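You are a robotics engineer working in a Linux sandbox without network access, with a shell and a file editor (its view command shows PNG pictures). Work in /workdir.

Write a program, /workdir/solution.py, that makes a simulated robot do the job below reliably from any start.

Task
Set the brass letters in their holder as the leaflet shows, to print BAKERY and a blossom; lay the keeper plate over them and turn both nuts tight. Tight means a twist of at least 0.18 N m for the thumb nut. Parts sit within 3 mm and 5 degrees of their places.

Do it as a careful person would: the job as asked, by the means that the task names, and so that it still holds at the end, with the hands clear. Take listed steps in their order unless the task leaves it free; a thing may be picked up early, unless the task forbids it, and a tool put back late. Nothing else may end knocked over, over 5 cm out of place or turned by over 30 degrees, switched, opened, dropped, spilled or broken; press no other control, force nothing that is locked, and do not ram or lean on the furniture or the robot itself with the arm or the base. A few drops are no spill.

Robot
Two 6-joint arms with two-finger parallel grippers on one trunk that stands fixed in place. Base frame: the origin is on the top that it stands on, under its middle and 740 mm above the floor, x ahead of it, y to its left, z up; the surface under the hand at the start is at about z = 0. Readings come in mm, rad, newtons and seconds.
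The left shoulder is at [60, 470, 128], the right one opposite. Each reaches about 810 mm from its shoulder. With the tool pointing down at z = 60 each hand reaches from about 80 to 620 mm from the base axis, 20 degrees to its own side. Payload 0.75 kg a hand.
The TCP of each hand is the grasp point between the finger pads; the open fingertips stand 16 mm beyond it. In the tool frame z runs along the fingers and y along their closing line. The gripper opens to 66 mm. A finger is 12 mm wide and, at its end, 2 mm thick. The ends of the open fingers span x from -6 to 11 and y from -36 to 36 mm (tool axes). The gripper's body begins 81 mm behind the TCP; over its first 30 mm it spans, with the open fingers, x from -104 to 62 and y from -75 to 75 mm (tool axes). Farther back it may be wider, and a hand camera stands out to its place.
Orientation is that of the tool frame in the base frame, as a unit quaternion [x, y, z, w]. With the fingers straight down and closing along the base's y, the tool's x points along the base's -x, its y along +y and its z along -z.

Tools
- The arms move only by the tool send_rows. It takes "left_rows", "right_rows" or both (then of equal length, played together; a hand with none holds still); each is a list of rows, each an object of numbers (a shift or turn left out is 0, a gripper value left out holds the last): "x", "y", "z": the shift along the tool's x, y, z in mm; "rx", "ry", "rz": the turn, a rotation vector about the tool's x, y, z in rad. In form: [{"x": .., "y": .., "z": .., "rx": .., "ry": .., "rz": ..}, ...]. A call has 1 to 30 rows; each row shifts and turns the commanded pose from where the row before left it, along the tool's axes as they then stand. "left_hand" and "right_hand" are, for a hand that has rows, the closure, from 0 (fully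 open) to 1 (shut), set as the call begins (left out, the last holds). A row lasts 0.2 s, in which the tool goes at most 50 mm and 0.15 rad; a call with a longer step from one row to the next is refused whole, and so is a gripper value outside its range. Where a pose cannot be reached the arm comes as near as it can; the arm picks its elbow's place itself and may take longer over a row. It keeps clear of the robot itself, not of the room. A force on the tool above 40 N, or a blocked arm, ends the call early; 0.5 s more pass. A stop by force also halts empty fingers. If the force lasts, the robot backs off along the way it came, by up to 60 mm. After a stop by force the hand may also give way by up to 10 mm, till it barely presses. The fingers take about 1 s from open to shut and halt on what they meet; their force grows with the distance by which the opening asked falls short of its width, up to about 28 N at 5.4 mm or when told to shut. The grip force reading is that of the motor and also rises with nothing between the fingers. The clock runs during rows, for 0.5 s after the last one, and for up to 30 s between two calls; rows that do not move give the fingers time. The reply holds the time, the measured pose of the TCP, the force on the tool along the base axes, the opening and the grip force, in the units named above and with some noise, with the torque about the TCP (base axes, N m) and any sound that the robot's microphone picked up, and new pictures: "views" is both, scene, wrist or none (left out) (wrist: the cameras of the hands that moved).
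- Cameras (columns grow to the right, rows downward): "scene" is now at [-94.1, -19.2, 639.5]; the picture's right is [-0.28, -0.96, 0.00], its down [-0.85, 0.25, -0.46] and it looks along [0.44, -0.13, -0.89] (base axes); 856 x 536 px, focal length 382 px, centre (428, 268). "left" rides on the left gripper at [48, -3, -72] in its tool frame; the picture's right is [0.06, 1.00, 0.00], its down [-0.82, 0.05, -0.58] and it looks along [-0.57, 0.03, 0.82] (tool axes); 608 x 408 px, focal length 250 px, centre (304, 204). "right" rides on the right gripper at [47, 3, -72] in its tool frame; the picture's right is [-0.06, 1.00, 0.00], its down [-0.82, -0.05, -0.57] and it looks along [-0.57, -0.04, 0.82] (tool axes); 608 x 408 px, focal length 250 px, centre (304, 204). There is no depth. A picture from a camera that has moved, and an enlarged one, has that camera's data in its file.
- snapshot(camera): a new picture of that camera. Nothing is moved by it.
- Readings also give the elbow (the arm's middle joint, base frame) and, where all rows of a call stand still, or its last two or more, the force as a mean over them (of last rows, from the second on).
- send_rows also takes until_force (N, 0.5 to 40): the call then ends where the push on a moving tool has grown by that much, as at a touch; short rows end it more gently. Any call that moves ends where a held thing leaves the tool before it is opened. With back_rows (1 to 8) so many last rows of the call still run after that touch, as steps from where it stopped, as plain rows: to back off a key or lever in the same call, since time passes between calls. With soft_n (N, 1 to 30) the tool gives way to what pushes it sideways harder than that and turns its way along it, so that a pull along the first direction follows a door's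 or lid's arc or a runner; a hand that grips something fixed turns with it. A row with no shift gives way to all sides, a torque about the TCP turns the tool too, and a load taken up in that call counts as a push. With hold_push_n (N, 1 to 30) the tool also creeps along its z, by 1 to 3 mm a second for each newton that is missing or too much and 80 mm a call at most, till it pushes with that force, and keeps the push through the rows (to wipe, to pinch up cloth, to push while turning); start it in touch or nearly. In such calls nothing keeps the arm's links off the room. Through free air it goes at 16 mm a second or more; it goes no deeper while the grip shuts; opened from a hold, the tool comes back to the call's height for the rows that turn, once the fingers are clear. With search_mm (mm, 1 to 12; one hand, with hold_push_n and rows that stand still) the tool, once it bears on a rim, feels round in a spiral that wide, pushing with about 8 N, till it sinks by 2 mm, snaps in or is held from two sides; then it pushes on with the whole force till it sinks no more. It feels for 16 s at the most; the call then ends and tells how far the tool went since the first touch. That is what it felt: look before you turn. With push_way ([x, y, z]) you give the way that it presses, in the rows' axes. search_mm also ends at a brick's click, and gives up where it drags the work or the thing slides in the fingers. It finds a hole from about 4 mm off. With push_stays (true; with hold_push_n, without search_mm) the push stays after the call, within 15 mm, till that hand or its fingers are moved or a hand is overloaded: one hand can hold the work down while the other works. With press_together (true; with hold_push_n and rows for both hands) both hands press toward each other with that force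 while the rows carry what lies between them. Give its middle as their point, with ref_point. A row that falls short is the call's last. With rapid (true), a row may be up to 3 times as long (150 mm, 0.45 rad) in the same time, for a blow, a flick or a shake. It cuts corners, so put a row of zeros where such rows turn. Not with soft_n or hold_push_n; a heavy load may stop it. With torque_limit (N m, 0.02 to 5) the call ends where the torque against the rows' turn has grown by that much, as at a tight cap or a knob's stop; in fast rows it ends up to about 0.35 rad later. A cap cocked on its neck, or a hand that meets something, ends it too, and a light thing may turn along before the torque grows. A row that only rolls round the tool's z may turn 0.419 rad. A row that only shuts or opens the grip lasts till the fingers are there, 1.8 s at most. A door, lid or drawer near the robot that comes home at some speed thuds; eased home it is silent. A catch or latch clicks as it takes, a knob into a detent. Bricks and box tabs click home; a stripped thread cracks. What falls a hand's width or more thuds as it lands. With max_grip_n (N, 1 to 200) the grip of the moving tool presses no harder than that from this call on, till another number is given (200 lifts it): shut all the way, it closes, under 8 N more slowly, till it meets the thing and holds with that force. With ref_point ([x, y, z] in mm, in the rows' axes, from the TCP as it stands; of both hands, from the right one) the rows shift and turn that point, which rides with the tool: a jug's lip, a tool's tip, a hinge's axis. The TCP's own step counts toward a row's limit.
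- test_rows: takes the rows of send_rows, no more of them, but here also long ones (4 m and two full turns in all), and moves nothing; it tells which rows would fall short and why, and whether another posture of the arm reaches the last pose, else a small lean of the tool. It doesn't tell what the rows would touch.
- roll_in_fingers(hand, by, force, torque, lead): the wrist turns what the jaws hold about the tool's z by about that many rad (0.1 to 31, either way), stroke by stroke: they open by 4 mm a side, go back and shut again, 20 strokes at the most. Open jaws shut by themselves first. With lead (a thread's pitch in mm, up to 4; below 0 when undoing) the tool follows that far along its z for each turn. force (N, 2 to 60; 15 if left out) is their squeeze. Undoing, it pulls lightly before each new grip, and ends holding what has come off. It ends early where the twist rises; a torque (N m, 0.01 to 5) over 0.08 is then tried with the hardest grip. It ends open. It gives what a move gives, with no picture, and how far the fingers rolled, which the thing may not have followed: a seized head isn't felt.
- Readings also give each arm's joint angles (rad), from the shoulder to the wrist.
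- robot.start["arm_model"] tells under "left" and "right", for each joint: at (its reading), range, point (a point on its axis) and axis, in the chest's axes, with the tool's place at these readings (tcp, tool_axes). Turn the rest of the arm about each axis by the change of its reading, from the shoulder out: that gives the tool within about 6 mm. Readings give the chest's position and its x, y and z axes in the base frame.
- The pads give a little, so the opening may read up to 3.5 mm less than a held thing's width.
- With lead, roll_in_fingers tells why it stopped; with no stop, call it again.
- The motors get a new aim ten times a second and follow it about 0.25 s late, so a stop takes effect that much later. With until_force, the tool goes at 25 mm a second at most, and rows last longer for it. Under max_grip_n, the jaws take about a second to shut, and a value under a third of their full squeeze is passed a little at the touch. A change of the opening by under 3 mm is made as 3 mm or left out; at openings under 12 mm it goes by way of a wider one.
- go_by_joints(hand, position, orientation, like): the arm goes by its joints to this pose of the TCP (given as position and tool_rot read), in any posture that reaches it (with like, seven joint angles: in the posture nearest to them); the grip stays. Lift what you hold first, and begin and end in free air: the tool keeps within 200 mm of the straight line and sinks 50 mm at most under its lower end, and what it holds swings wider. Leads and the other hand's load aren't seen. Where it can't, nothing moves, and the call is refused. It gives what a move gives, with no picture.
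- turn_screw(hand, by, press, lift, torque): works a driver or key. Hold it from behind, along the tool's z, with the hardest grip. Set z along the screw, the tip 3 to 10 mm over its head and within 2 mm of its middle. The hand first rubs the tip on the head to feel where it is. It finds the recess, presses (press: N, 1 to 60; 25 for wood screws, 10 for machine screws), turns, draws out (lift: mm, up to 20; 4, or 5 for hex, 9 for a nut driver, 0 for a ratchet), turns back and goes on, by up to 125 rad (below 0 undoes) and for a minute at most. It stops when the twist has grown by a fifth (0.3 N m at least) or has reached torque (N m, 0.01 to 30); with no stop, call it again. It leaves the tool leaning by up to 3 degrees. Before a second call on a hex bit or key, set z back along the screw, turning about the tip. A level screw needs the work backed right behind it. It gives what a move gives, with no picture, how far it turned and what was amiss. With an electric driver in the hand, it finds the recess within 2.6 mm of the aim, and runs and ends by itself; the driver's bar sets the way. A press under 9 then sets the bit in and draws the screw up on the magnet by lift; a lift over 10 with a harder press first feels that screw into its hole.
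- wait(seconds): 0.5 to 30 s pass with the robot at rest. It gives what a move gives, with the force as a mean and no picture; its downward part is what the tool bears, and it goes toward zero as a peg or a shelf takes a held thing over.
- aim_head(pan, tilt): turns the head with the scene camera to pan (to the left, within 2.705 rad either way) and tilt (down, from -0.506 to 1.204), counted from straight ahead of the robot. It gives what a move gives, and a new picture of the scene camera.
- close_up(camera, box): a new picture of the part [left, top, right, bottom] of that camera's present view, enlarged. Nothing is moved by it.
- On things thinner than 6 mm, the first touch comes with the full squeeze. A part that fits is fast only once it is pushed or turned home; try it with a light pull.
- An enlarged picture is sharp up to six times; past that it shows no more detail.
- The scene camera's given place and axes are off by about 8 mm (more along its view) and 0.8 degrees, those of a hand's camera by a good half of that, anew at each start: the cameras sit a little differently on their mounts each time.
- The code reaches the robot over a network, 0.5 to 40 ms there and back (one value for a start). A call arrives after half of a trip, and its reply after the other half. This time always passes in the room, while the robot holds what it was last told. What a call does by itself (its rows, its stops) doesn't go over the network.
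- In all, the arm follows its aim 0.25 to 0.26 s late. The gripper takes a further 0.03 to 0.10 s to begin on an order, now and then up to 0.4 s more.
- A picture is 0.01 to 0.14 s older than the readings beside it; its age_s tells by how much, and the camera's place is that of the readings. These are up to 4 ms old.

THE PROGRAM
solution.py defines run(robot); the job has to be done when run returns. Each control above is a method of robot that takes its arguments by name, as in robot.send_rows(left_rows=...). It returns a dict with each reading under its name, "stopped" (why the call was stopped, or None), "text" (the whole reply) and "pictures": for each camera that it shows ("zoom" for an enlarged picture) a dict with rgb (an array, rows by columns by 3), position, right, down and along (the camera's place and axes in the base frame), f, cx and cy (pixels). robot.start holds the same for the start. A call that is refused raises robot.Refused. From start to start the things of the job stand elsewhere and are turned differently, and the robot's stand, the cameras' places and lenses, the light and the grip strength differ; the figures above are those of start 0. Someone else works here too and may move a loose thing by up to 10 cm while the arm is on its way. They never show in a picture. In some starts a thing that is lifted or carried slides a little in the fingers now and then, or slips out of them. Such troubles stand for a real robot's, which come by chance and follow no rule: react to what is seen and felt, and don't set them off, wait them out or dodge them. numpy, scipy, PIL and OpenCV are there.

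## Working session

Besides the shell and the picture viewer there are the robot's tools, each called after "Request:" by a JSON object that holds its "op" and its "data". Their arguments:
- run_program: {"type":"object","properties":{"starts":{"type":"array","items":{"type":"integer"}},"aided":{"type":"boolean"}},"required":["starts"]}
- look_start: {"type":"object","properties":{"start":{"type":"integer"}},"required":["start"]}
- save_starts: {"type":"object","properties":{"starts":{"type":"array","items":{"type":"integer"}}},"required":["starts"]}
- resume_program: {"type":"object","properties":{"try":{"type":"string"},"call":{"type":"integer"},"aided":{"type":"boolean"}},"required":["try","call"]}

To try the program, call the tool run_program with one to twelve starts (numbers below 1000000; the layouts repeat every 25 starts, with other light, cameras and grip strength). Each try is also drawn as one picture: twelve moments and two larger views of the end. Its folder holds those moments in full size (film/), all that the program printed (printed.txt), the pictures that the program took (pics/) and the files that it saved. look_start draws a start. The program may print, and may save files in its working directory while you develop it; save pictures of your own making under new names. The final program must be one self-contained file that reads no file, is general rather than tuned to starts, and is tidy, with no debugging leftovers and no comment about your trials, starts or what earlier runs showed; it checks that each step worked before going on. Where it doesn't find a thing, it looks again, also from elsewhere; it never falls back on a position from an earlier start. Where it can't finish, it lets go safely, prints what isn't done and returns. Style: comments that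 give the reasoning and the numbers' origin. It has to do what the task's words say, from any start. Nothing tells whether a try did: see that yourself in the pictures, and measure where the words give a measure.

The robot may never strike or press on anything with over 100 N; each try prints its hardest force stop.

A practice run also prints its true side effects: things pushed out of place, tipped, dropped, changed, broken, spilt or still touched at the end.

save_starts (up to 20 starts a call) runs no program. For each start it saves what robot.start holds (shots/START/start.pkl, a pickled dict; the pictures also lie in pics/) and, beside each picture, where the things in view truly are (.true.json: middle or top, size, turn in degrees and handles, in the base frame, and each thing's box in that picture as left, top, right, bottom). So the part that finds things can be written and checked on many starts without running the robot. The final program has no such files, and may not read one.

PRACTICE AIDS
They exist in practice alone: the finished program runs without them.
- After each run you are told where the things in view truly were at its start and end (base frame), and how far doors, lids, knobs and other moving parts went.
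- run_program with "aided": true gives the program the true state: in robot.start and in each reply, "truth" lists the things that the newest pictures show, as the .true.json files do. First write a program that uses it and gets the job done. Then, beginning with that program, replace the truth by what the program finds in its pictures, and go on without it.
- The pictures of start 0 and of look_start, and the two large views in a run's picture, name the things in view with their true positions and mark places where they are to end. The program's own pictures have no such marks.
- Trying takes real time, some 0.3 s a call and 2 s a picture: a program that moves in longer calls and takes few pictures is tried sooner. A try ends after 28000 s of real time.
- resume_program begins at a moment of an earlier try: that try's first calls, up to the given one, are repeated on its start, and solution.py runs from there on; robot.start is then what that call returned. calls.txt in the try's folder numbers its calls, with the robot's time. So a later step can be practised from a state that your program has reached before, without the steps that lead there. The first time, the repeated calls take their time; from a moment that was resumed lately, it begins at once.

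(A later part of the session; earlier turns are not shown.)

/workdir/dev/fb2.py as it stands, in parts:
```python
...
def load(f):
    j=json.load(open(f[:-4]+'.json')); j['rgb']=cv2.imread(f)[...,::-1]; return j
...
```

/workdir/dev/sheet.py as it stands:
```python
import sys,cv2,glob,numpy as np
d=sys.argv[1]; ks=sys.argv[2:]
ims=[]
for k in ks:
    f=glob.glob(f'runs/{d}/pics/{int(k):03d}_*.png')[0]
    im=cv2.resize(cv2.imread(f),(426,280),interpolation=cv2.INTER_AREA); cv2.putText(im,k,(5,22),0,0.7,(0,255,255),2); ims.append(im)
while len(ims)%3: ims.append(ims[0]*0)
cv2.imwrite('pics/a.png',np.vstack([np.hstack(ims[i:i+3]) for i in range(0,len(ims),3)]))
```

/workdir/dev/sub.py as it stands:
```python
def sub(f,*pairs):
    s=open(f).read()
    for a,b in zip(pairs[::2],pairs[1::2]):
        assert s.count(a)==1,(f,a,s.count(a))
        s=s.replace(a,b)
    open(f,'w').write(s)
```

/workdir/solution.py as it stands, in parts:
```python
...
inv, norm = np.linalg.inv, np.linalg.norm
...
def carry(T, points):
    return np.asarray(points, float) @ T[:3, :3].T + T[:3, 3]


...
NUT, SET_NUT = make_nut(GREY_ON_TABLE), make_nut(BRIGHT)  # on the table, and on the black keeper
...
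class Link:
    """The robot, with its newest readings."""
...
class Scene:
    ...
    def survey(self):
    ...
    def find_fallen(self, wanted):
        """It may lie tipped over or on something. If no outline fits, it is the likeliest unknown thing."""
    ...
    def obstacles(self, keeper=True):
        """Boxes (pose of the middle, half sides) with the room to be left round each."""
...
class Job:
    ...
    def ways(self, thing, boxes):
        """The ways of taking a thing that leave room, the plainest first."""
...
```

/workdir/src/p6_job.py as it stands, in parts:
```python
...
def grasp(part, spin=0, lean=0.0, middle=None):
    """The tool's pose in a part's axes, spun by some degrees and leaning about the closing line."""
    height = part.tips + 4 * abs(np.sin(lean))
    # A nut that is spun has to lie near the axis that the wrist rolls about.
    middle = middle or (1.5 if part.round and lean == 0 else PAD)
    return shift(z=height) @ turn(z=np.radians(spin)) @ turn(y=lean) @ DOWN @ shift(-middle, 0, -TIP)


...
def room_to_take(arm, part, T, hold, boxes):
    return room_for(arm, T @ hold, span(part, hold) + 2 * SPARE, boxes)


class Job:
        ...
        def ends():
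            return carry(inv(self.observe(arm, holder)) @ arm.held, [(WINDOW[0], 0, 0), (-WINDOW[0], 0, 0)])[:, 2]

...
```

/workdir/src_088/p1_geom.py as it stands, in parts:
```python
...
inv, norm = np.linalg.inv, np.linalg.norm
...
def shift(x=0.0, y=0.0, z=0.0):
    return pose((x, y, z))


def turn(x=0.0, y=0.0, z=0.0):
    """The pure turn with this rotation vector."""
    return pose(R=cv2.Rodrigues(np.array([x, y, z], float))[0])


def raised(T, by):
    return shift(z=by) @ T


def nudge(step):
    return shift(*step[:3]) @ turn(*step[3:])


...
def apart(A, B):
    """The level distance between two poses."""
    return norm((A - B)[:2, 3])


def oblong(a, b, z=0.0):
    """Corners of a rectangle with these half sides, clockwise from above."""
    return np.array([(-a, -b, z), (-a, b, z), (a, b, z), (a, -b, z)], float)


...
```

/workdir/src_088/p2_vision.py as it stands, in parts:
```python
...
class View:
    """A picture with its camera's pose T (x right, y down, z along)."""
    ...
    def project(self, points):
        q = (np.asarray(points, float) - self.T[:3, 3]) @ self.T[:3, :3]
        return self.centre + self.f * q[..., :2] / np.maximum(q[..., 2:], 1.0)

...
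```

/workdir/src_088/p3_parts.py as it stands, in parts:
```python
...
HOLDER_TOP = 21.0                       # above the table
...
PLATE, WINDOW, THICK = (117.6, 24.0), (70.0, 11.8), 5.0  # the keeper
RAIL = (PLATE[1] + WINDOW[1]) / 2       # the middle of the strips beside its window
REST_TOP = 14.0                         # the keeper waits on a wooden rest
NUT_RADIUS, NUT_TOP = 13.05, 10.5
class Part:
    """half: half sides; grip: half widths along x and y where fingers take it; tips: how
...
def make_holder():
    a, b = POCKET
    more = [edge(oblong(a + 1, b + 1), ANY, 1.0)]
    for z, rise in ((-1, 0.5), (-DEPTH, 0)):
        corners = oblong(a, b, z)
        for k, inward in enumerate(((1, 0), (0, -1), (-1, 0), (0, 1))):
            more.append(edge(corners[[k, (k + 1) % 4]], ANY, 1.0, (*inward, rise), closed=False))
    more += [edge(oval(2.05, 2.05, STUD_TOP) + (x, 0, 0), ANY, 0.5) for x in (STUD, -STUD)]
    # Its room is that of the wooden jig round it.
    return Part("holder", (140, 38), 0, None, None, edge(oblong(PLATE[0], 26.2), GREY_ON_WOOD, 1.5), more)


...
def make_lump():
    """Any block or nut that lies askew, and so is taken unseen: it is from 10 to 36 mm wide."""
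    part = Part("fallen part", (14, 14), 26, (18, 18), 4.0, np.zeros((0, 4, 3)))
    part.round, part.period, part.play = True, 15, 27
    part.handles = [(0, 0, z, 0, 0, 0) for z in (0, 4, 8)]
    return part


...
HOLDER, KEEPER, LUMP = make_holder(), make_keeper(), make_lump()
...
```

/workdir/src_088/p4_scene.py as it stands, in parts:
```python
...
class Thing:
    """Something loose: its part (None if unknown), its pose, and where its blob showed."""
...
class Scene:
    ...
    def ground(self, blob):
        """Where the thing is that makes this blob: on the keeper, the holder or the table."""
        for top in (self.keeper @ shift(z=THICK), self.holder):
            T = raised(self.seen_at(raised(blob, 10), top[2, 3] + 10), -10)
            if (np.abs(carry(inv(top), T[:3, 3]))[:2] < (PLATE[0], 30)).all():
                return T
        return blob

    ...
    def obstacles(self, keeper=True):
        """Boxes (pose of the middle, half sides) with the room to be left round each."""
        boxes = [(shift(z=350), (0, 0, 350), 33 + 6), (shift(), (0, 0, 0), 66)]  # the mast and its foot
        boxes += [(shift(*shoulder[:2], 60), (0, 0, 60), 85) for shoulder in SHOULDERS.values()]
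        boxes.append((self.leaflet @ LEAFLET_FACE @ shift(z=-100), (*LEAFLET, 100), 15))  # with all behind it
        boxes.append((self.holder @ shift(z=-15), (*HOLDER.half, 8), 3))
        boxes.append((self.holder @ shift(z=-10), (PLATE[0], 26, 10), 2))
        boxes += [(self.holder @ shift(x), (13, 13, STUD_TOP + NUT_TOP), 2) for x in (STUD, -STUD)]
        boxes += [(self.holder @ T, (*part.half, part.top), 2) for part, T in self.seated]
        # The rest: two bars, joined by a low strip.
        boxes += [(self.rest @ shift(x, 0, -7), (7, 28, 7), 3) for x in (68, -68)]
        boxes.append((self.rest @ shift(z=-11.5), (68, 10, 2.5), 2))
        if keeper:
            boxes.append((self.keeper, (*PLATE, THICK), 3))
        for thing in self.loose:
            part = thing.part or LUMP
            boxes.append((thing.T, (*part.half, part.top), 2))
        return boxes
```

```bash
cd /workdir && cat src/p2_vision.py
```

```text
# ---------------------------------------------------------------------------
# Seeing: outlines of known size are searched for and then fitted to edges
# ---------------------------------------------------------------------------

# Kinds of edge: weights on the slope of log(red, green, blue) that give a
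# positive sum on the way out of the outline. Logs make it blind to exposure.
BRIGHT = (-0.2, -0.35, -0.45)   # polished glyph, or paper, on a darker ground
DARK = (0.2, 0.6, 0.2)          # black part on a lighter ground
BLUE_BLACK = (0.1, 0.9, -0.6)   # the keeper, told from its own shadow by colour
GREY_ON_WOOD = (0.8, 0.0, -0.8)  # by colour alone, so shadows don't count
GREY_ON_TABLE = (-0.8, 0.9, -0.3)
ANY = (0.0, 0.0, 0.0)           # facets that may be lighter or darker


class View:
    """A picture with its camera's pose T (x right, y down, z along)."""

    def __init__(self, picture, T=None):
        self.rgb = np.asarray(picture["rgb"])
        self.height, self.width = self.rgb.shape[:2]
        u, _, vt = np.linalg.svd(np.array([picture[k] for k in ("right", "down", "along")], float).T)
        self.T = pose(picture["position"], u @ vt) if T is None else T
        self.f = float(picture["f"])
        self.centre = np.array([picture["cx"], picture["cy"]], float) - 0.5
        self.log = np.log(self.rgb.astype(np.float32) + 8)
        soft = cv2.GaussianBlur(self.rgb.astype(np.float32) + 8, (0, 0), 1.0)
        self.light = soft.mean(2)
        # Scaled so that a sharp edge reads about as its step in log brightness.
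        self.slopes = [cv2.Sobel(soft, -1, *way) / soft * (2.5 / 8) for way in ((1, 0), (0, 1))]

    def project(self, points):
        q = (np.asarray(points, float) - self.T[:3, 3]) @ self.T[:3, :3]
        return self.centre + self.f * q[..., :2] / np.maximum(q[..., 2:], 1.0)

    def at_height(self, pixel, z):
        """Where a pixel's ray meets the level z."""
        ray = self.T[:3, :3] @ np.r_[(np.asarray(pixel) - self.centre) / self.f, 1]
        return self.T[:3, 3] + ray * (z - self.T[2, 3]) / ray[2]

    def shows(self, points, border=3):
        uv = self.project(points)
        return ((uv > border) & (uv < np.array([self.width, self.height]) - 1 - border)).all(-1)

    def flat(self, image, T, half, scale):
        """The image as seen square onto T's x-y plane, at scale px per mm; 0 outside."""
        x, y = (np.arange(-round(h * scale), round(h * scale) + 1) / scale for h in half)
        grid = np.stack([*np.meshgrid(x, y), np.zeros((len(y), len(x)))], -1)
        uv = self.project(carry(T, grid)).astype(np.float32)
        return cv2.remap(image, uv[..., 0], uv[..., 1], cv2.INTER_LINEAR)

    def turned(self, image, T):
        """An image that this camera took at the pose T, a slight turn away, as it would show now."""
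        K = np.array([(self.f, 0, self.centre[0]), (0, self.f, self.centre[1]), (0, 0, 1)])
        return cv2.warpPerspective(image, K @ self.T[:3, :3].T @ T[:3, :3] @ inv(K), (self.width, self.height))

    def cover(self, bodies):
        """Mask of the pixels behind these convex bodies, with a small rim."""
        mask = np.zeros((self.height, self.width), np.uint8)
        for body in bodies:
            hull = cv2.convexHull(np.clip(self.project(body), -2e4, 2e4).astype(np.int32))
            cv2.fillConvexPoly(mask, hull, 1)
        return cv2.dilate(mask, np.ones((7, 7)))


def edge(corners, kind, step, facing=UP, closed=True):
    """Samples of a clockwise outline, one row each: place, direction, kind and
    the normal of the face that has to look at the camera for it to show."""
    corners = np.asarray(corners, float)
    rows = []
    for a, b in zip(corners, np.roll(corners, -1, 0) if closed else corners[1:]):
        n = max(1, round(norm(b - a) / step))
        rows += [[a + (b - a) * (k + 0.5) / n, (b - a) / norm(b - a), kind, facing] for k in range(n)]
    return np.array(rows, float)


def placed(T, edges):
    out = edges @ T[:3, :3].T
    out[:, 0] += T[:3, 3]
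    out[:, 2] = edges[:, 2]
    return out


def search(view, mark, T, reach, scale, angles):
    """Slide and turn a level outline of one kind within reach of the pose T.
    Returns the best pose and its mean agreement with the picture (1 at most)."""
    size = norm(mark[:, 0, :2], axis=1).max() + 2 / scale
    half = np.ceil((np.broadcast_to(reach, 2) + size) * scale) / scale
    plane = T @ shift(z=mark[0, 0, 2])
    image = view.log @ mark[0, 2].astype(np.float32)
    image = cv2.pyrDown(view.flat(image, plane, half, 2 * scale))
    slope = np.dstack([cv2.Sobel(image, -1, 1, 0), cv2.Sobel(image, -1, 0, 1)]) / 8
    # Every clear edge counts alike; soft shading (under 0.06 a pixel) hardly counts.
    slope /= np.sqrt((slope ** 2).sum(2, keepdims=True) + 0.06 ** 2)
    slope *= cv2.erode(view.flat(np.ones(view.rgb.shape[:2], np.uint8), plane, half, scale), np.ones((5, 5)))[..., None]
    r = int(size * scale)
    found = []
    for angle in angles:
        spin = turn(z=angle)
        cells = np.round(carry(spin, mark[:, 0])[:, :2] * scale).astype(int) + r
        template = np.zeros((2 * r + 1, 2 * r + 1, 2), np.float32)
        np.add.at(template, (cells[:, 1], cells[:, 0]), carry(spin, np.cross(UP, mark[:, 1]))[:, :2])
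        _, score, _, at = cv2.minMaxLoc(cv2.matchTemplate(slope, template, cv2.TM_CCORR))
        found.append((T @ shift(*((np.array(at) + r) / scale - half)) @ spin, score / len(mark)))
    return best(found)


def crossings(view, edges, T, reach, hidden):
    """For the samples that are in sight: the picture's edges along their normals."""
    E = placed(T, edges)
    ray = E[:, 0] - view.T[:3, 3]
    uv = view.project(E[:, 0])
    way = view.project(E[:, 0] + 0.05 * E[:, 1]) - uv
    normal = np.stack([way[:, 1], -way[:, 0]], 1) / (norm(way, axis=1)[:, None] + 1e-9)
    seen = view.shows(E[:, 0]) & (norm(way, axis=1) * norm(ray, axis=1) > 0.012 * view.f)
    seen &= (E[:, 3] * ray).sum(1) <= -0.12 * norm(ray, axis=1) * norm(E[:, 3], axis=1)
    if hidden is not None:
        seen[seen] = hidden[tuple(uv[seen, ::-1].astype(int).T)] == 0
    if seen.sum() < 12:
        return None
    uv, normal, kind = uv[seen], normal[seen], edges[seen, 2][:, None]
    steps = np.arange(-reach, reach + 0.1, 0.5)
    probe = (uv[:, None] + steps[:, None] * normal[:, None]).astype(np.float32)
    gx, gy, light = (cv2.remap(g, probe[..., 0], probe[..., 1], cv2.INTER_CUBIC) for g in (*view.slopes, view.light))
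    nx, ny = normal.T[..., None, None]
    across, along = (np.where(kind.any(2), (g * kind).sum(2), np.sqrt((g ** 2).mean(2)))
                     for g in (gx * nx + gy * ny, gy * nx - gx * ny))
    # The place comes from the plain slope: that of the log would make bright things too large.
    a, b, c = ((across * light)[:, k:k + len(steps) - 2] for k in range(3))
    across, along = across[:, 1:-1], along[:, 1:-1]
    peak = (b > a) & (b >= c) & (across > 0.02)
    at = steps[1:-1] + peak * 0.25 * (a - c) / np.minimum(a - 2 * b + c, -1e-9)
    strength = peak * across ** 2 / (across ** 2 + 0.1 ** 2 + 4 * along ** 2)
    return edges[seen, 0], uv, normal, at, strength


def fit(view, edges, T, spread, slack, hidden=None, prior=None):
    """Refine the pose T, which may be off by slack mm. spread: how far the truth
    may lie from the prior pose, for three shifts and three turns in its own axes.
    Returns the pose and the share of the samples in sight that lie on an edge."""
    prior = T if prior is None else prior
    stiffness = np.diag(1 / np.array(spread, float) ** 2)
    sigma = max(1.0, slack * view.f / np.median(norm(carry(T, edges[:, 0]) - view.T[:3, 3], axis=1)))
    while True:
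        found = crossings(view, edges, T, np.ceil(2.5 * sigma + 1), hidden)
        if found is None:
            return T, 0.0
        points, uv, normal, at, strength = found
        J = np.stack([((view.project(carry(T @ nudge(1e-4 * e), points)) - uv) * normal).sum(1) * 1e4
                      for e in np.eye(6)], 1)
        off = inv(prior) @ T
        pull = stiffness @ np.r_[off[:3, 3], rotvec(off)]
        step = np.zeros(6)
        for _ in range(4):
            likely = strength * np.exp(-0.5 * ((at - (J @ step)[:, None]) / sigma) ** 2)
            pick = np.arange(len(at)), likely.argmax(1)
            JW = J.T * likely[pick] / (2 * sigma) ** 2
            step = np.linalg.solve(JW @ J + stiffness, JW @ at[pick] - pull)
        T = T @ nudge(step)
        if sigma <= 0.7:
            hits = (strength * (np.abs(at - (J @ step)[:, None]) < 1.3)).max(1) > 0.25
            return T, float(hits.mean())
        sigma = max(0.7, sigma * 0.65)


def best(found):
    """Of some (pose, score, ...), the one that scores highest."""
    return max(found, key=lambda one: one[1])


def best_fit(view, edges, guesses, *arguments, **options):
    return best(fit(view, edges, T, *arguments, **options) for T in guesses)
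```

```bash
cd /workdir && ls runs/089_start194/pics | sed -n '1,400p' | tail -5; ls runs/089_start194/pics | wc -l;  ls runs/089_start194/pics | grep png | awk -F_ '$1>=380 && $1<=412' | tr '\n' ' '
```

```text
483_zoom.png
484_zoom.json
484_zoom.png
485_zoom.json
485_zoom.png
416
383_zoom.png 386_zoom.png 387_zoom.png 389_zoom.png 390_zoom.png 394_zoom.png 395_zoom.png 402_scene.png 403_zoom.png 404_zoom.png 409_zoom.png 411_zoom.png 
```

```bash
cd /workdir && ls runs/089_start194/pics | grep png | awk -F_ '$1>=400 && $1<=445' | tr '\n' ' '; python dev/sheet.py 089_start194 $(ls runs/089_start194/pics | grep png | awk -F_ '$1>=402 && $1<=440 {print $1+0}' | head -15)
```

```text
402_scene.png 403_zoom.png 404_zoom.png 409_zoom.png 411_zoom.png 415_zoom.png 418_zoom.png 419_zoom.png 421_zoom.png 422_zoom.png 424_zoom.png 427_zoom.png 433_scene.png 434_zoom.png 435_zoom.png 436_zoom.png 437_zoom.png 438_scene.png 439_zoom.png 440_zoom.png 441_zoom.png 442_zoom.png 443_scene.png 444_zoom.png 445_zoom.png 
```

View /workdir/pics/a.png

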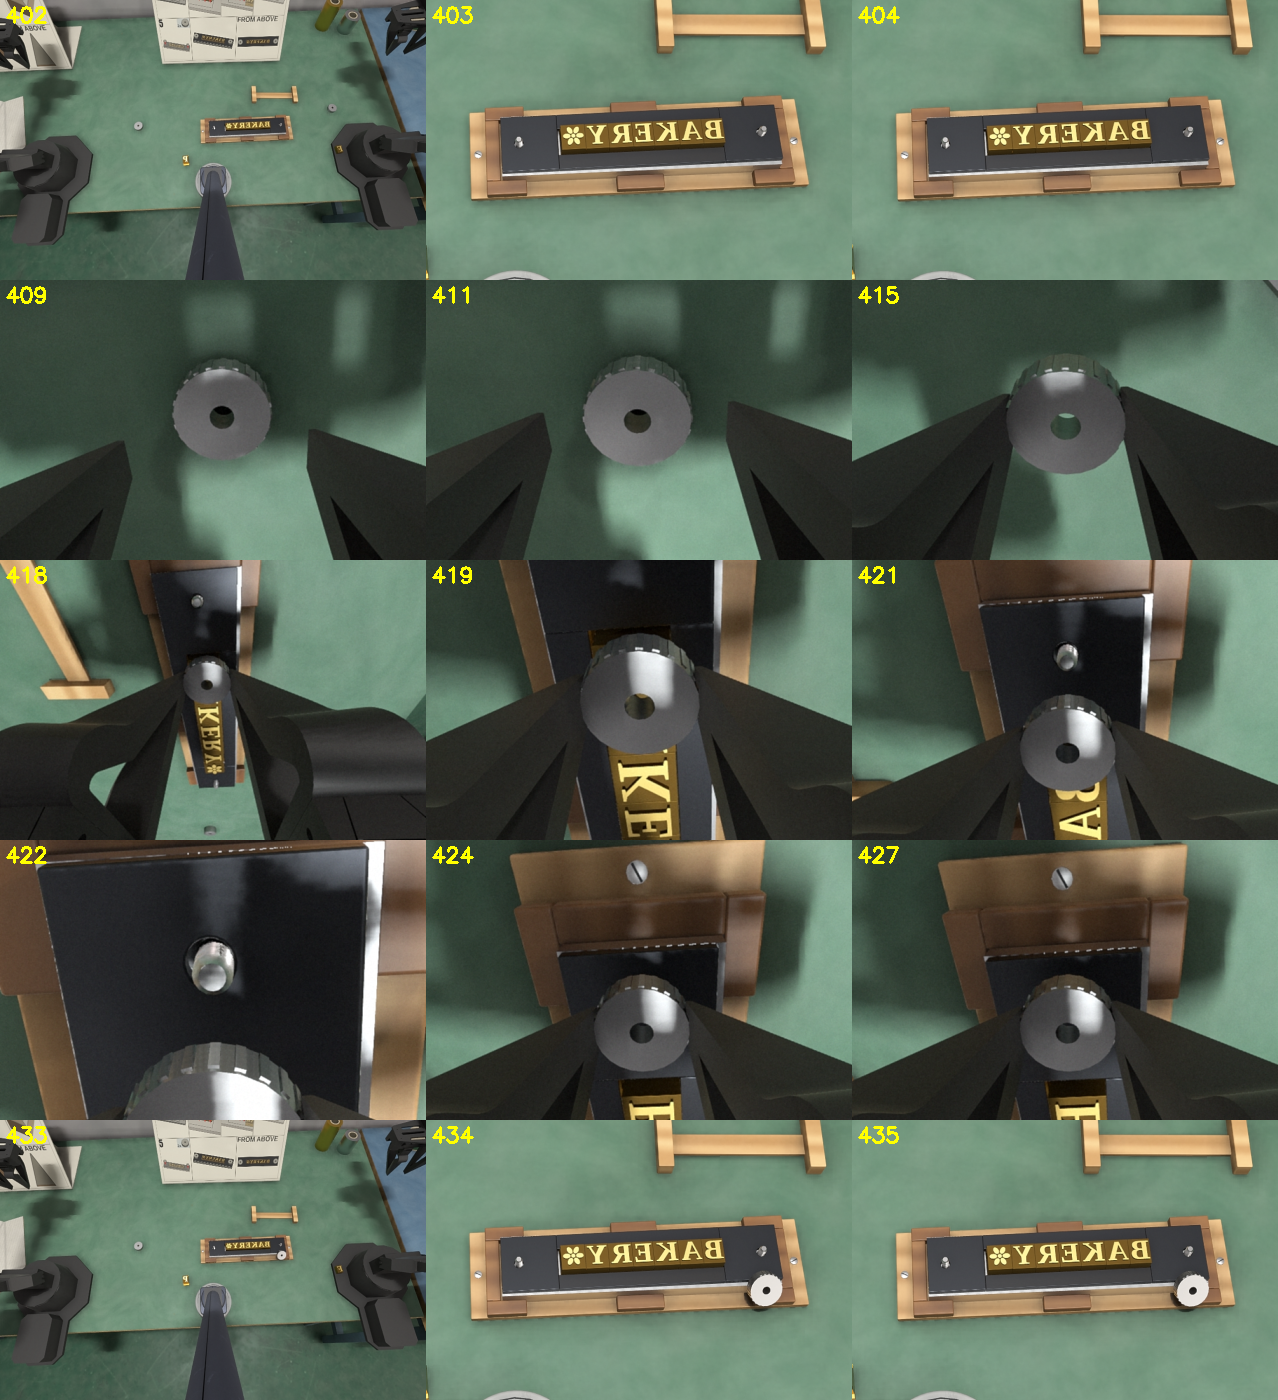

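View /workdir/runs/089_start194/pics/437_zoom.png

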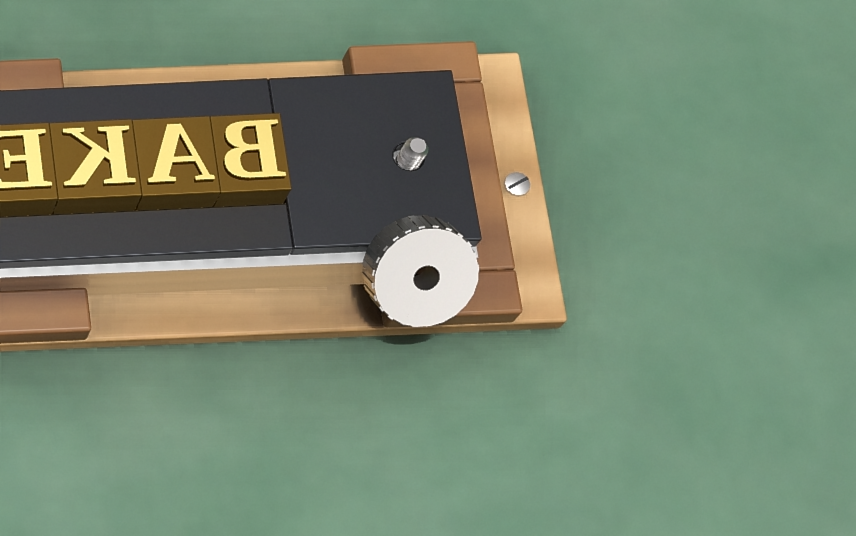

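```bash
cd /workdir && cat brief.py; cat dev/sub.py; ls runs/089_start194/film
```

```text
import sys,glob,re
for d in sorted(glob.glob(f'runs/{sys.argv[1]}*')):
    L=open(d+'/log.txt').read().split('\n'); out=[]; last=''; n=0; seated=''; qs=[]
    for l in L:
        m=re.match(r'\[(\d+) t(\d+)\] *(.*)',l)
        if not m:
            if l: out.append(l)
            continue
        c,t,x=m.groups()
        if x.startswith('PICK'): w=x.split(); out.append(f'|{c} {w[1][0].upper()}:{w[2][:3]}'); n=0
        elif x.startswith('settle'): n+=1
        elif x.startswith('PUT'): out.append('put')
        elif x.startswith('opening 0'): out.append(f's{n}'); n=0
        elif x.startswith('level') and 'load' in x: last=x.split('load')[1]
        elif x.startswith('DOWN'): out.append(f's{n}'+re.sub(r'\s+',' ',x[4:]).replace('[ ','[')); n=0
        elif x.startswith('TROUBLE') or x.startswith('reply') and '-r' in sys.argv: out.append(f'<<{c} {x[:150]}>>')
        elif x.startswith('NUT'): out.append(x)
        elif x.startswith('seated'): seated=x
        elif x.startswith('END'): out.append(f'END t{t} c{c} {x[4:12]}')
    print(d[5:],' '.join(out)); 
    if '-s' in sys.argv: print('  ',seated)
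def sub(f,*pairs):
    s=open(f).read()
    for a,b in zip(pairs[::2],pairs[1::2]):
        assert s.count(a)==1,(f,a,s.count(a))
        s=s.replace(a,b)
    open(f,'w').write(s)
00_0s.png
01_47s.png
02_85s.png
03_141s.png
04_223s.png
05_325s.png
06_428s.png
07_547s.png
08_631s.png
09_652s.png
10_669s.png
11_692s.png
```

```bash
cd /workdir
cat runs/089_start194/pics/433_scene.json; echo; cat runs/089_start194/pics/437_zoom.json; echo; sed -n 1,60p dev/sv.py
```

```text
{"position": [-100.5, -2.9, 632.3], "right": [-0.0491, -0.9988, 0.0], "down": [-0.9313, 0.0458, -0.3613], "along": [0.3609, -0.0177, -0.9324], "f": 438.2, "cx": 428.0, "cy": 268.0, "age_s": 0.023}
{"position": [-100.5, -2.9, 632.3], "right": [-0.0491, -0.9988, 0.0], "down": [-0.9313, 0.0458, -0.3613], "along": [0.3609, -0.0177, -0.9324], "f": 2630.0, "cx": -403.3, "cy": 330.7, "age_s": 0.032}
import sys,glob,re
from PIL import Image
# sv.py run_start:call ...  -> the holder zoom of the survey that ended at that call
def names(d,call,k=2):
    sv=[int(m.group(1)) for m in re.finditer(r'^\[(\d+) t\d+\] SURVEY',open(f'runs/{d}/log.txt').read(),re.M)]
    i=min(range(len(sv)),key=lambda i:abs(sv[i]-call))
    fs=sorted(glob.glob(f'runs/{d}/pics/*.png'),key=lambda f:int(f.split('/')[-1].split('_')[0]))
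    sc=[j for j,f in enumerate(fs) if f.endswith('scene.png')][1:]
    return fs[sc[i]+k]
if __name__=='__main__':
    full='-f' in sys.argv
    A=[a.split(':') for a in sys.argv[1:] if ':' in a]
    ims=[Image.open(names(a[0],int(a[1]),0 if full else 2)).convert('RGB') for a in A]
    if not full: ims=[i.crop((78,148,778,388)) for i in ims]
    w,h=ims[0].size; cols=min(len(ims),2); rows=-(-len(ims)//cols)
    im=Image.new('RGB',(w*cols,h*rows))
    for i,x in enumerate(ims): im.paste(x,((i%cols)*w,(i//cols)*h))
    im.save('pics/a.png')
```

```bash
cd /workdir && cat > dev/r194.py <<'E'
import sys, json, glob, numpy as np, cv2, importlib.util, types
sys.path.insert(0,'/workdir')
import solution as S
from solution import *
np.set_printoptions(precision=1, suppress=True, linewidth=200)
D='runs/089_start194/pics/'
def pic(n):
    f=glob.glob(D+f'{n:03d}_*.png')[0]; j=json.load(open(f[:-4]+'.json')); j['rgb']=cv2.imread(f)[...,::-1].copy(); return j
files=sorted(glob.glob(D+'*.png'))
scenes=[int(f.split('/')[-1][:3]) for f in files if 'scene' in f]
class R:
    start={}
    n=0
    def nxt(s):
        s.n=min(int(f.split('/')[-1][:3]) for f in files if int(f.split('/')[-1][:3])>s.n); return pic(s.n)
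    def aim_head(s,**k): return {'pictures':{'scene':pic(s.n)}}
    def close_up(s,**k): return {'pictures':{'zoom':s.nxt()}}
r=R(); sc=Scene(Link(r))
print(scenes)
for n in (scenes[1],402,433):
    r.n=n; sc.survey(); print(n, sc.holder[:3,3], len(sc.seated), sc.covered, [(t.part and t.part.name, t.T[:3,3]) for t in sc.loose])
t=sc.find_fallen(NUT); print(t.part.name, t.T[:3,3], t.blob[:3,3], carry(inv(sc.holder), t.T[:3,3]))
import pickle
if __name__=='__main__':
    job=Job.__new__(Job); job.scene=sc; job.misses=collections.Counter()
    job.left,job.right=(types.SimpleNamespace(side=s) for s in ('left','right'))
    import time; t0=time.time()
    w=job.ways(t, sc.obstacles()); print(len(w), time.time()-t0)
    for k,*_ in w[:10]: print(k)
E
python dev/r194.py
```

```text
[0, 15, 63, 94, 125, 156, 185, 213, 246, 265, 284, 311, 340, 370, 402, 433, 438, 443, 448, 453, 458, 465, 470, 475, 480, 487]
15 [ 160.1 -110.2   21. ] 0 False [(None, array([ -23., -600.,    0.])), (None, array([ -67., -586.,    0.])), ('nut', array([ 218.1, -397.3,    0. ])), ('F', array([  79.9, -380.8,   -0. ])), (None, array([ -73., -344.,    0.])), ('blossom', array([ 423.6, -349.2,   -0. ])), ('A', array([ 204.8, -274.3,   -0. ])), ('R', array([   0.3, -123.2,    0. ])), ('E', array([  52.4, -122.9,   -0. ])), ('B', array([252.9, -47.6,  -0. ])), ('P', array([69.9, 80.3,  0. ])), ('Y', array([ 22.5, 145.9,  -0. ])), ('K', array([188.9, 154.1,  -0. ])), ('nut', array([185.2, 233.1,   0. ]))]
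402 [ 159.6 -111.    21. ] 7 True [(None, array([ -23., -600.,    0.])), (None, array([ -67., -586.,    0.])), ('nut', array([ 218.1, -397.3,    0. ])), ('F', array([  79.9, -380.8,   -0. ])), (None, array([ -73., -344.,    0.])), ('P', array([69.9, 80.3,  0. ])), ('nut', array([185.2, 233.1,   0. ]))]
433 [ 159.7 -111.    21. ] 7 True [(None, array([ -23., -600.,    0.])), (None, array([ -67., -586.,    0.])), ('F', array([  79.9, -380.8,   -0. ])), (None, array([ -73., -344.,    0.])), ('P', array([69.9, 80.3,  0. ])), ('nut', array([185.2, 233.1,   0. ]))]
fallen part [ 135. -220.    0.] [ 135. -220.    0.] [109. -25. -21.]
0 0.3399510383605957
```

```bash
cd /workdir && cat > dev/dead.py <<'E'
import sys
sys.argv=sys.argv[:]; exec(open('dev/r194.py').read().split("t=sc.find_fallen")[0].replace("(scenes[1],402,433)", "(scenes[1],402) if 'c' in sys.argv else (scenes[1],213)"))
job=Job.__new__(Job); job.scene=sc; job.misses=collections.Counter()
job.left,job.right=(types.SimpleNamespace(side=s) for s in ('left','right'))
sc.loose=[t for t in sc.loose if apart(t.T,sc.holder)>200 and apart(t.T,sc.rest)>200]
boxes=sc.obstacles()
base=sc.rest if 'r' in sys.argv else sc.holder
def anyway(thing):
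    part=thing.part
    for at in sorted(part.handles,key=lambda a:norm(a)):
        for lean in (0,.25,-.25,.5,-.5):
            for spin in range(0,360,30):
                if room_to_take(job.right,part,thing.T@turn(z=np.radians(spin)),nudge(at)@grasp(part,0,lean),boxes)>=-1.5: return at
xs=(0,30,60,75,90,105,120,130,140,150,160)
print('   y  '+''.join(f'{x:7d}' for x in xs))
for y in range(55,-56,-5):
    row=[]
    for x in xs:
        b=shift(*carry(base,(x,y,0))[:2]); T=sc.ground(b); at=anyway(Thing(LUMP,T,b))
        row.append(f'{T[2,3]:3.0f}'+('  XX' if at is None else f'+{at[2]:<2.0f}'+('*' if at[0] else ' ')))
    print(f'{y:4d}  '+''.join(row))
E
python dev/dead.py c | tail -24 & python dev/dead.py r > /tmp/r.txt; wait; tail -24 /tmp/r.txt
```

```text
   y        0     30     60     75     90    105    120    130    140    150    160
  55    0+0    0+0    0+0    0+0    0+0    0+0    0+0    0+0    0+0    0+0    0+0  
  50    0+0    0+0    0+0    0+0    0+0    0+0    0+0    0+0    0+0    0+0    0+0  
  45    0+0    0+0    0+0    0+0    0+0    0+0    0+0    0+0    0+0    0+0    0+0  
  40   26+0   26+0   26+0   26+0   26+0   26+0   26+0    0+0    0+0    0+0    0+0  
  35   26+0   26+0   26+0   26+0   26+0   26+0   26+0    0+0    0+0    0+0    0+0  
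  30   26+0   26+0   26+0   26+0   26+0   26+0   26+0    0+8    0+0    0+0    0+0  
  25   26+4   26+4   26+0   26+0   26+0   26+0   26+0    0+8    0+0    0+0    0+0  
  20   26+0   26+0   26+0   26+0   26+0   26+0   26+0    0+8    0+0    0+0    0+0  
  15   26+0   26+0   26+0   26+0   26+0   26+0   26+0    0  XX  0+8    0+0    0+0  
  10   26+0   26+0   26+0   26+0   26+0   26+0   26+0    0  XX  0+8    0+0    0+0  
   5   26+0   26+0   26+0   26+0   26+0   26+0   26+0    0  XX  0+8    0+0    0+0  
   0   26+4   26+4   26+0   26+0   26+0   26+0   26+0    0  XX  0+8    0+0    0+0  
  -5   26+4   26+4   26+0   26+0   26+0   26+0   26+0    0  XX  0+8    0+0    0+0  
 -10   26+0   26+0   26+0   26+0   26+0   26+0   26+0    0  XX  0+8    0+0    0+0  
 -15   26+0   26+0   26+0   26+0   26+0   26+0   26+0    0  XX  0+8    0+0    0+0  
 -20   21+0   21+0   21+0   21+0   21+0   21+0   21+0    0  XX  0+4    0+0    0+0  
 -25    0  XX  0  XX  0  XX  0  XX  0  XX  0  XX  0+8    0+8    0+0    0+0    0+0  
 -30    0  XX  0  XX  0  XX  0  XX  0  XX  0  XX  0+8    0+8    0+0    0+0    0+0  
 -35    0  XX  0  XX  0  XX  0  XX  0  XX  0  XX  0+8    0+0    0+0    0+0    0+0  
 -40    0+8    0+8    0+8    0+8    0+8    0+8    0+8    0+0    0+0    0+0    0+0  
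 -45    0+0    0+0    0+0    0+0    0+0    0+0    0+0    0+0    0+0    0+0    0+0  
 -50    0+0    0+0    0+0    0+0    0+0    0+0    0+0    0+0    0+0    0+0    0+0  
 -55    0+0    0+0    0+0    0+0    0+0    0+0    0+0    0+0    0+0    0+0    0+0  
   y        0     30     60     75     90    105    120    130    140    150    160
  55    0+0    0+0    0+0    0+0    0+0    0+0    0+0    0+0    0+0    0+0    0+0  
  50    0+0    0+0    0+0    0+0    0+0    0+0    0+0    0+0    0+0    0+0    0+0  
  45    0+0    0+0    0+0    0+0    0+0    0+0    0+0    0+0    0+0    0+0    0+0  
  40   19+0   19+0   19+0   19+0   19+0   19+0   19+0    0+0    0+0    0+0    0+0  
  35   19+0   19+0   19+0   19+0   19+0   19+0   19+0    0+0    0+0    0+0    0+0  
  30   19+0   19+0   19+0   19+0   19+0   19+0   19+0    0+0    0+0    0+0    0+0  
  25   19+0   19+0   19+0   19+0   19+0   19+0   19+0    0+0    0+0    0+0    0+0  
  20   19+0   19+0   19+0   19+0   19+0   19+0   19+0    0+0    0+0    0+0    0+0  
  15   19+0   19+0   19+0   19+0   19+0   19+0   19+0    0+0    0+0    0+0    0+0  
  10   19+0   19+0   19+0   19+0   19+0   19+0   19+0    0+0    0+0    0+0    0+0  
   5   19+0   19+0   19+0   19+0   19+0   19+0   19+0    0+0    0+0    0+0    0+0  
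   0   19+0   19+0   19+0   19+0   19+0   19+0   19+0    0+0    0+0    0+0    0+0  
  -5   19+0   19+0   19+0   19+0   19+0   19+0   19+0    0+0    0+0    0+0    0+0  
 -10   19+0   19+0   19+0   19+0   19+0   19+0   19+0    0+0    0+0    0+0    0+0  
 -15   19+0   19+0   19+0   19+0   19+0   19+0   19+0    0+0    0+0    0+0    0+0  
 -20    0  XX  0  XX  0  XX  0  XX  0  XX  0+0    0+0    0+0    0+0    0+0    0+0  
 -25    0  XX  0  XX  0  XX  0  XX  0  XX  0+0    0+0    0+0    0+0    0+0    0+0  
 -30    0  XX  0  XX  0  XX  0  XX  0  XX  0+0    0+0    0+0    0+0    0+0    0+0  
 -35    0+0    0+0    0+0    0+0    0+0    0+0    0+0    0+0    0+0    0+0    0+0  
 -40    0+0    0+0    0+0    0+0    0+0    0+0    0+0    0+0    0+0    0+0    0+0  
 -45    0+0    0+0    0+0    0+0    0+0    0+0    0+0    0+0    0+0    0+0    0+0  
 -50    0+0    0+0    0+0    0+0    0+0    0+0    0+0    0+0    0+0    0+0    0+0  
 -55    0+0    0+0    0+0    0+0    0+0    0+0    0+0    0+0    0+0    0+0    0+0  
```

```bash
cd /workdir && cat > dev/jig.py <<'E'
import sys
exec(open('dev/r194.py').read().split("t=sc.find_fallen")[0].replace("(scenes[1],402,433)", "(scenes[1],402)"))
v=View(pic(404), sc.view.T)
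k=2; im=cv2.resize(v.rgb[...,::-1],None,fx=k,fy=k,interpolation=cv2.INTER_CUBIC)
def poly(P,c):
    uv=(v.project(carry(sc.holder,P))+.5)*k
    cv2.polylines(im,[np.round(uv*16).astype(np.int32)],True,c,1,cv2.LINE_AA,4)
H=HOLDER_TOP
poly(oblong(140,38,-H),(0,0,255)); poly(oblong(140,38,6-H),(0,255,255))
for x,hx in ((0,20),(109,19),(-109,19)):
    for s in (1,-1): poly(oblong(hx,5,14-H)+(x,s*32,0),(255,0,0))
for s in (1,-1): poly(oblong(5,27,14-H)+(s*123,0,0),(255,0,255))
cv2.imwrite('pics/a.png',im[280:800,100:1700])
E
python dev/jig.py >/dev/null
```

```text
(no output)
```

View /workdir/pics/a.png

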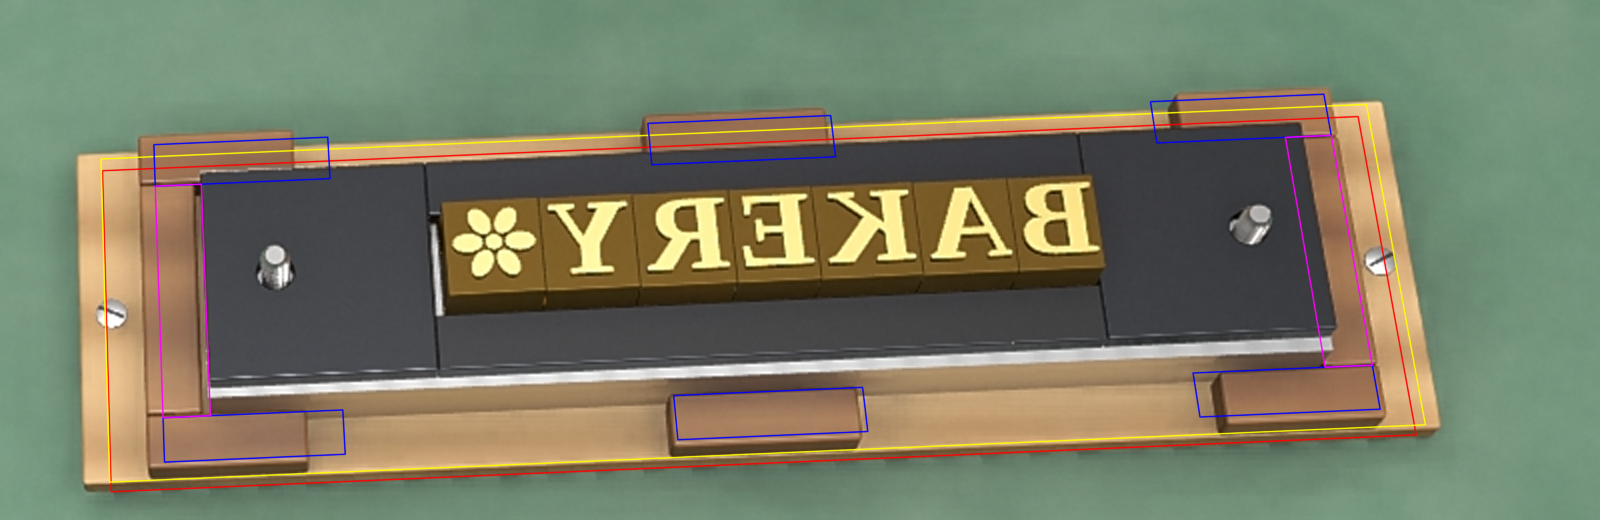

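```bash
cd /workdir && python - <<'E'
import sys; sys.path.insert(0,'dev')
from sub import sub
sub('src/p3_parts.py',
 'REST_TOP = 14.0 ', 'LEDGE, CLEAT = 6.0, 14.0                # heights of the wooden jig round the holder\nREST_TOP = 14.0 ',
 'Part("holder", (140, 38)', 'Part("holder", (143, 38)',
 "    part.handles = [(0, 0, z, 0, 0, 0) for z in (0, 4, 8)]\n",
 "    # If it leans on something, the fingers take it higher up, or a little off its middle.\n"
 "    part.handles = [(x, 0, z, 0, 0, 0) for x in (0, -4, 4) for z in (0, 4, 8, 12)]\n")
sub('src/p4_scene.py',
 '''on the keeper, the holder or the table."""
        for top in (self.keeper @ shift(z=THICK), self.holder):
''','''on the keeper, the holder, its jig or the table."""
        jig = raised(self.holder, (LEDGE + CLEAT) / 2 - HOLDER_TOP)
        for top, half in ((self.keeper @ shift(z=THICK), (PLATE[0], 30)), (self.holder, (PLATE[0], 30)),
                          (jig, HOLDER.half)):
''',
 "[:2] < (PLATE[0], 30)).all()", "[:2] < half).all()",
 '''        boxes.append((self.holder @ shift(z=-15), (*HOLDER.half, 8), 3))
''','''        # The jig: a board, with cleats in the middle and at both ends.
        jig = raised(self.holder, -HOLDER_TOP)
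        boxes.append((jig, (*HOLDER.half, LEDGE), 3))
        boxes += [(jig @ shift(x), (20, HOLDER.half[1], CLEAT), 3) for x in (0, 112, -112)]
''')
E
./build.sh && python dev/r194.py | tail -12; python dev/dead.py c | tail -24 & python dev/dead.py r > /tmp/r.txt; wait; tail -10 /tmp/r.txt
```

```text
1631 lines
fallen part [ 131.1 -216.5   10. ] [ 135. -220.    0.] [105.5 -28.9 -11. ]
309 1.4895906448364258
('right', 210, np.float64(0.0), (0, 0, 4, 0, 0, 0), np.float64(7.0), np.float64(-11.0))
('right', 210, np.float64(0.0), (4, 0, 8, 0, 0, 0), np.float64(7.0), np.float64(-11.0))
('right', 210, np.float64(0.0), (4, 0, 4, 0, 0, 0), np.float64(7.0), np.float64(-11.0))
('right', 195, np.float64(0.0), (0, 0, 4, 0, 0, 0), np.float64(7.0), np.float64(-11.0))
('right', 195, np.float64(0.0), (4, 0, 8, 0, 0, 0), np.float64(7.0), np.float64(-11.0))
('right', 195, np.float64(0.0), (4, 0, 4, 0, 0, 0), np.float64(7.0), np.float64(-11.0))
('right', 210, np.float64(0.0), (-4, 0, 4, 0, 0, 0), np.float64(7.0), np.float64(-11.0))
('right', 180, np.float64(0.0), (4, 0, 4, 0, 0, 0), np.float64(7.0), np.float64(-11.0))
('right', 15, np.float64(0.0), (-4, 0, 4, 0, 0, 0), np.float64(7.0), np.float64(-11.0))
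('right', 30, np.float64(0.0), (0, 0, 4, 0, 0, 0), np.float64(7.0), np.float64(-11.0))
   y        0     30     60     75     90    105    120    130    140    150    160
  55    0+0    0+0    0+0    0+0    0+0    0+0    0+0    0+0    0+0    0+0    0+0  
  50    0+0    0+0    0+0    0+0    0+0    0+0    0+0    0+0    0+0    0+0    0+0  
  45    0+0    0+0    0+0    0+0    0+0    0+0    0+0    0+0    0+0    0+0    0+0  
  40   26+0   26+0   26+0   26+0   26+0   26+0   26+0   10+0   10+0    0+0    0+0  
  35   26+0   26+0   26+0   26+0   26+0   26+0   26+0   10+0   10+0    0+0    0+0  
  30   26+0   26+0   26+0   26+0   26+0   26+0   26+0   10+0   10+0    0+0    0+0  
  25   26+4   26+4   26+0   26+0   26+0   26+0   26+0   10+0   10+0    0+0    0+0  
  20   26+0   26+0   26+0   26+0   26+0   26+0   26+0   10+4   10+0    0+0    0+0  
  15   26+0   26+0   26+0   26+0   26+0   26+0   26+0   10+4   10+0    0+0    0+0  
  10   26+0   26+0   26+0   26+0   26+0   26+0   26+0   10+4   10+0    0+0    0+0  
   5   26+0   26+0   26+0   26+0   26+0   26+0   26+0   10+4   10+0    0+0    0+0  
   0   26+4   26+4   26+0   26+0   26+0   26+0   26+0   10+4   10+0    0+0    0+0  
  -5   26+4   26+4   26+0   26+0   26+0   26+0   26+0   10+4   10+0    0+0    0+0  
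 -10   26+0   26+0   26+0   26+0   26+0   26+0   26+0   10+4   10+0    0+0    0+0  
 -15   26+0   26+0   26+0   26+0   26+0   26+0   26+0   10+0   10+0    0+0    0+0  
 -20   21+0   21+0   21+0   21+0   21+0   21+0   21+0   10+0   10+0    0+0    0+0  
 -25   10+0 * 10+4 * 10+0 * 10+4 * 10+4 * 10+4   10+0   10+0   10+0    0+0    0+0  
 -30   10+0   10+4   10+0   10+4   10+4   10+4   10+0   10+0   10+0    0+0    0+0  
 -35    0+4    0+8 *  0+4    0+8 *  0+8 *  0+8 *  0+4    0+0    0+0    0+0    0+0  
 -40    0+0    0+0 *  0+0    0+0 *  0+0 *  0+0 *  0+4    0+0    0+0    0+0    0+0  
 -45    0+0    0+0    0+0    0+0    0+0    0+0    0+0    0+0    0+0    0+0    0+0  
 -50    0+0    0+0    0+0    0+0    0+0    0+0    0+0    0+0    0+0    0+0    0+0  
 -55    0+0    0+0    0+0    0+0    0+0    0+0    0+0    0+0    0+0    0+0    0+0  
 -10   19+0   19+0   19+0   19+0   19+0   19+0   19+0    0+0    0+0    0+0    0+0  
 -15   19+0   19+0   19+0   19+0   19+0   19+0   19+0    0+0    0+0    0+0    0+0  
 -20    0  XX  0  XX  0  XX  0  XX  0  XX  0+0    0+0    0+0    0+0    0+0    0+0  
 -25    0  XX  0  XX  0  XX  0  XX  0  XX  0+0    0+0    0+0    0+0    0+0    0+0  
 -30    0+0 *  0+0 *  0+0 *  0+0 *  0+0 *  0+0    0+0    0+0    0+0    0+0    0+0  
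 -35    0+0    0+0    0+0    0+0    0+0    0+0    0+0    0+0    0+0    0+0    0+0  
 -40    0+0    0+0    0+0    0+0    0+0    0+0    0+0    0+0    0+0    0+0    0+0  
 -45    0+0    0+0    0+0    0+0    0+0    0+0    0+0    0+0    0+0    0+0    0+0  
 -50    0+0    0+0    0+0    0+0    0+0    0+0    0+0    0+0    0+0    0+0    0+0  
 -55    0+0    0+0    0+0    0+0    0+0    0+0    0+0    0+0    0+0    0+0    0+0  
```

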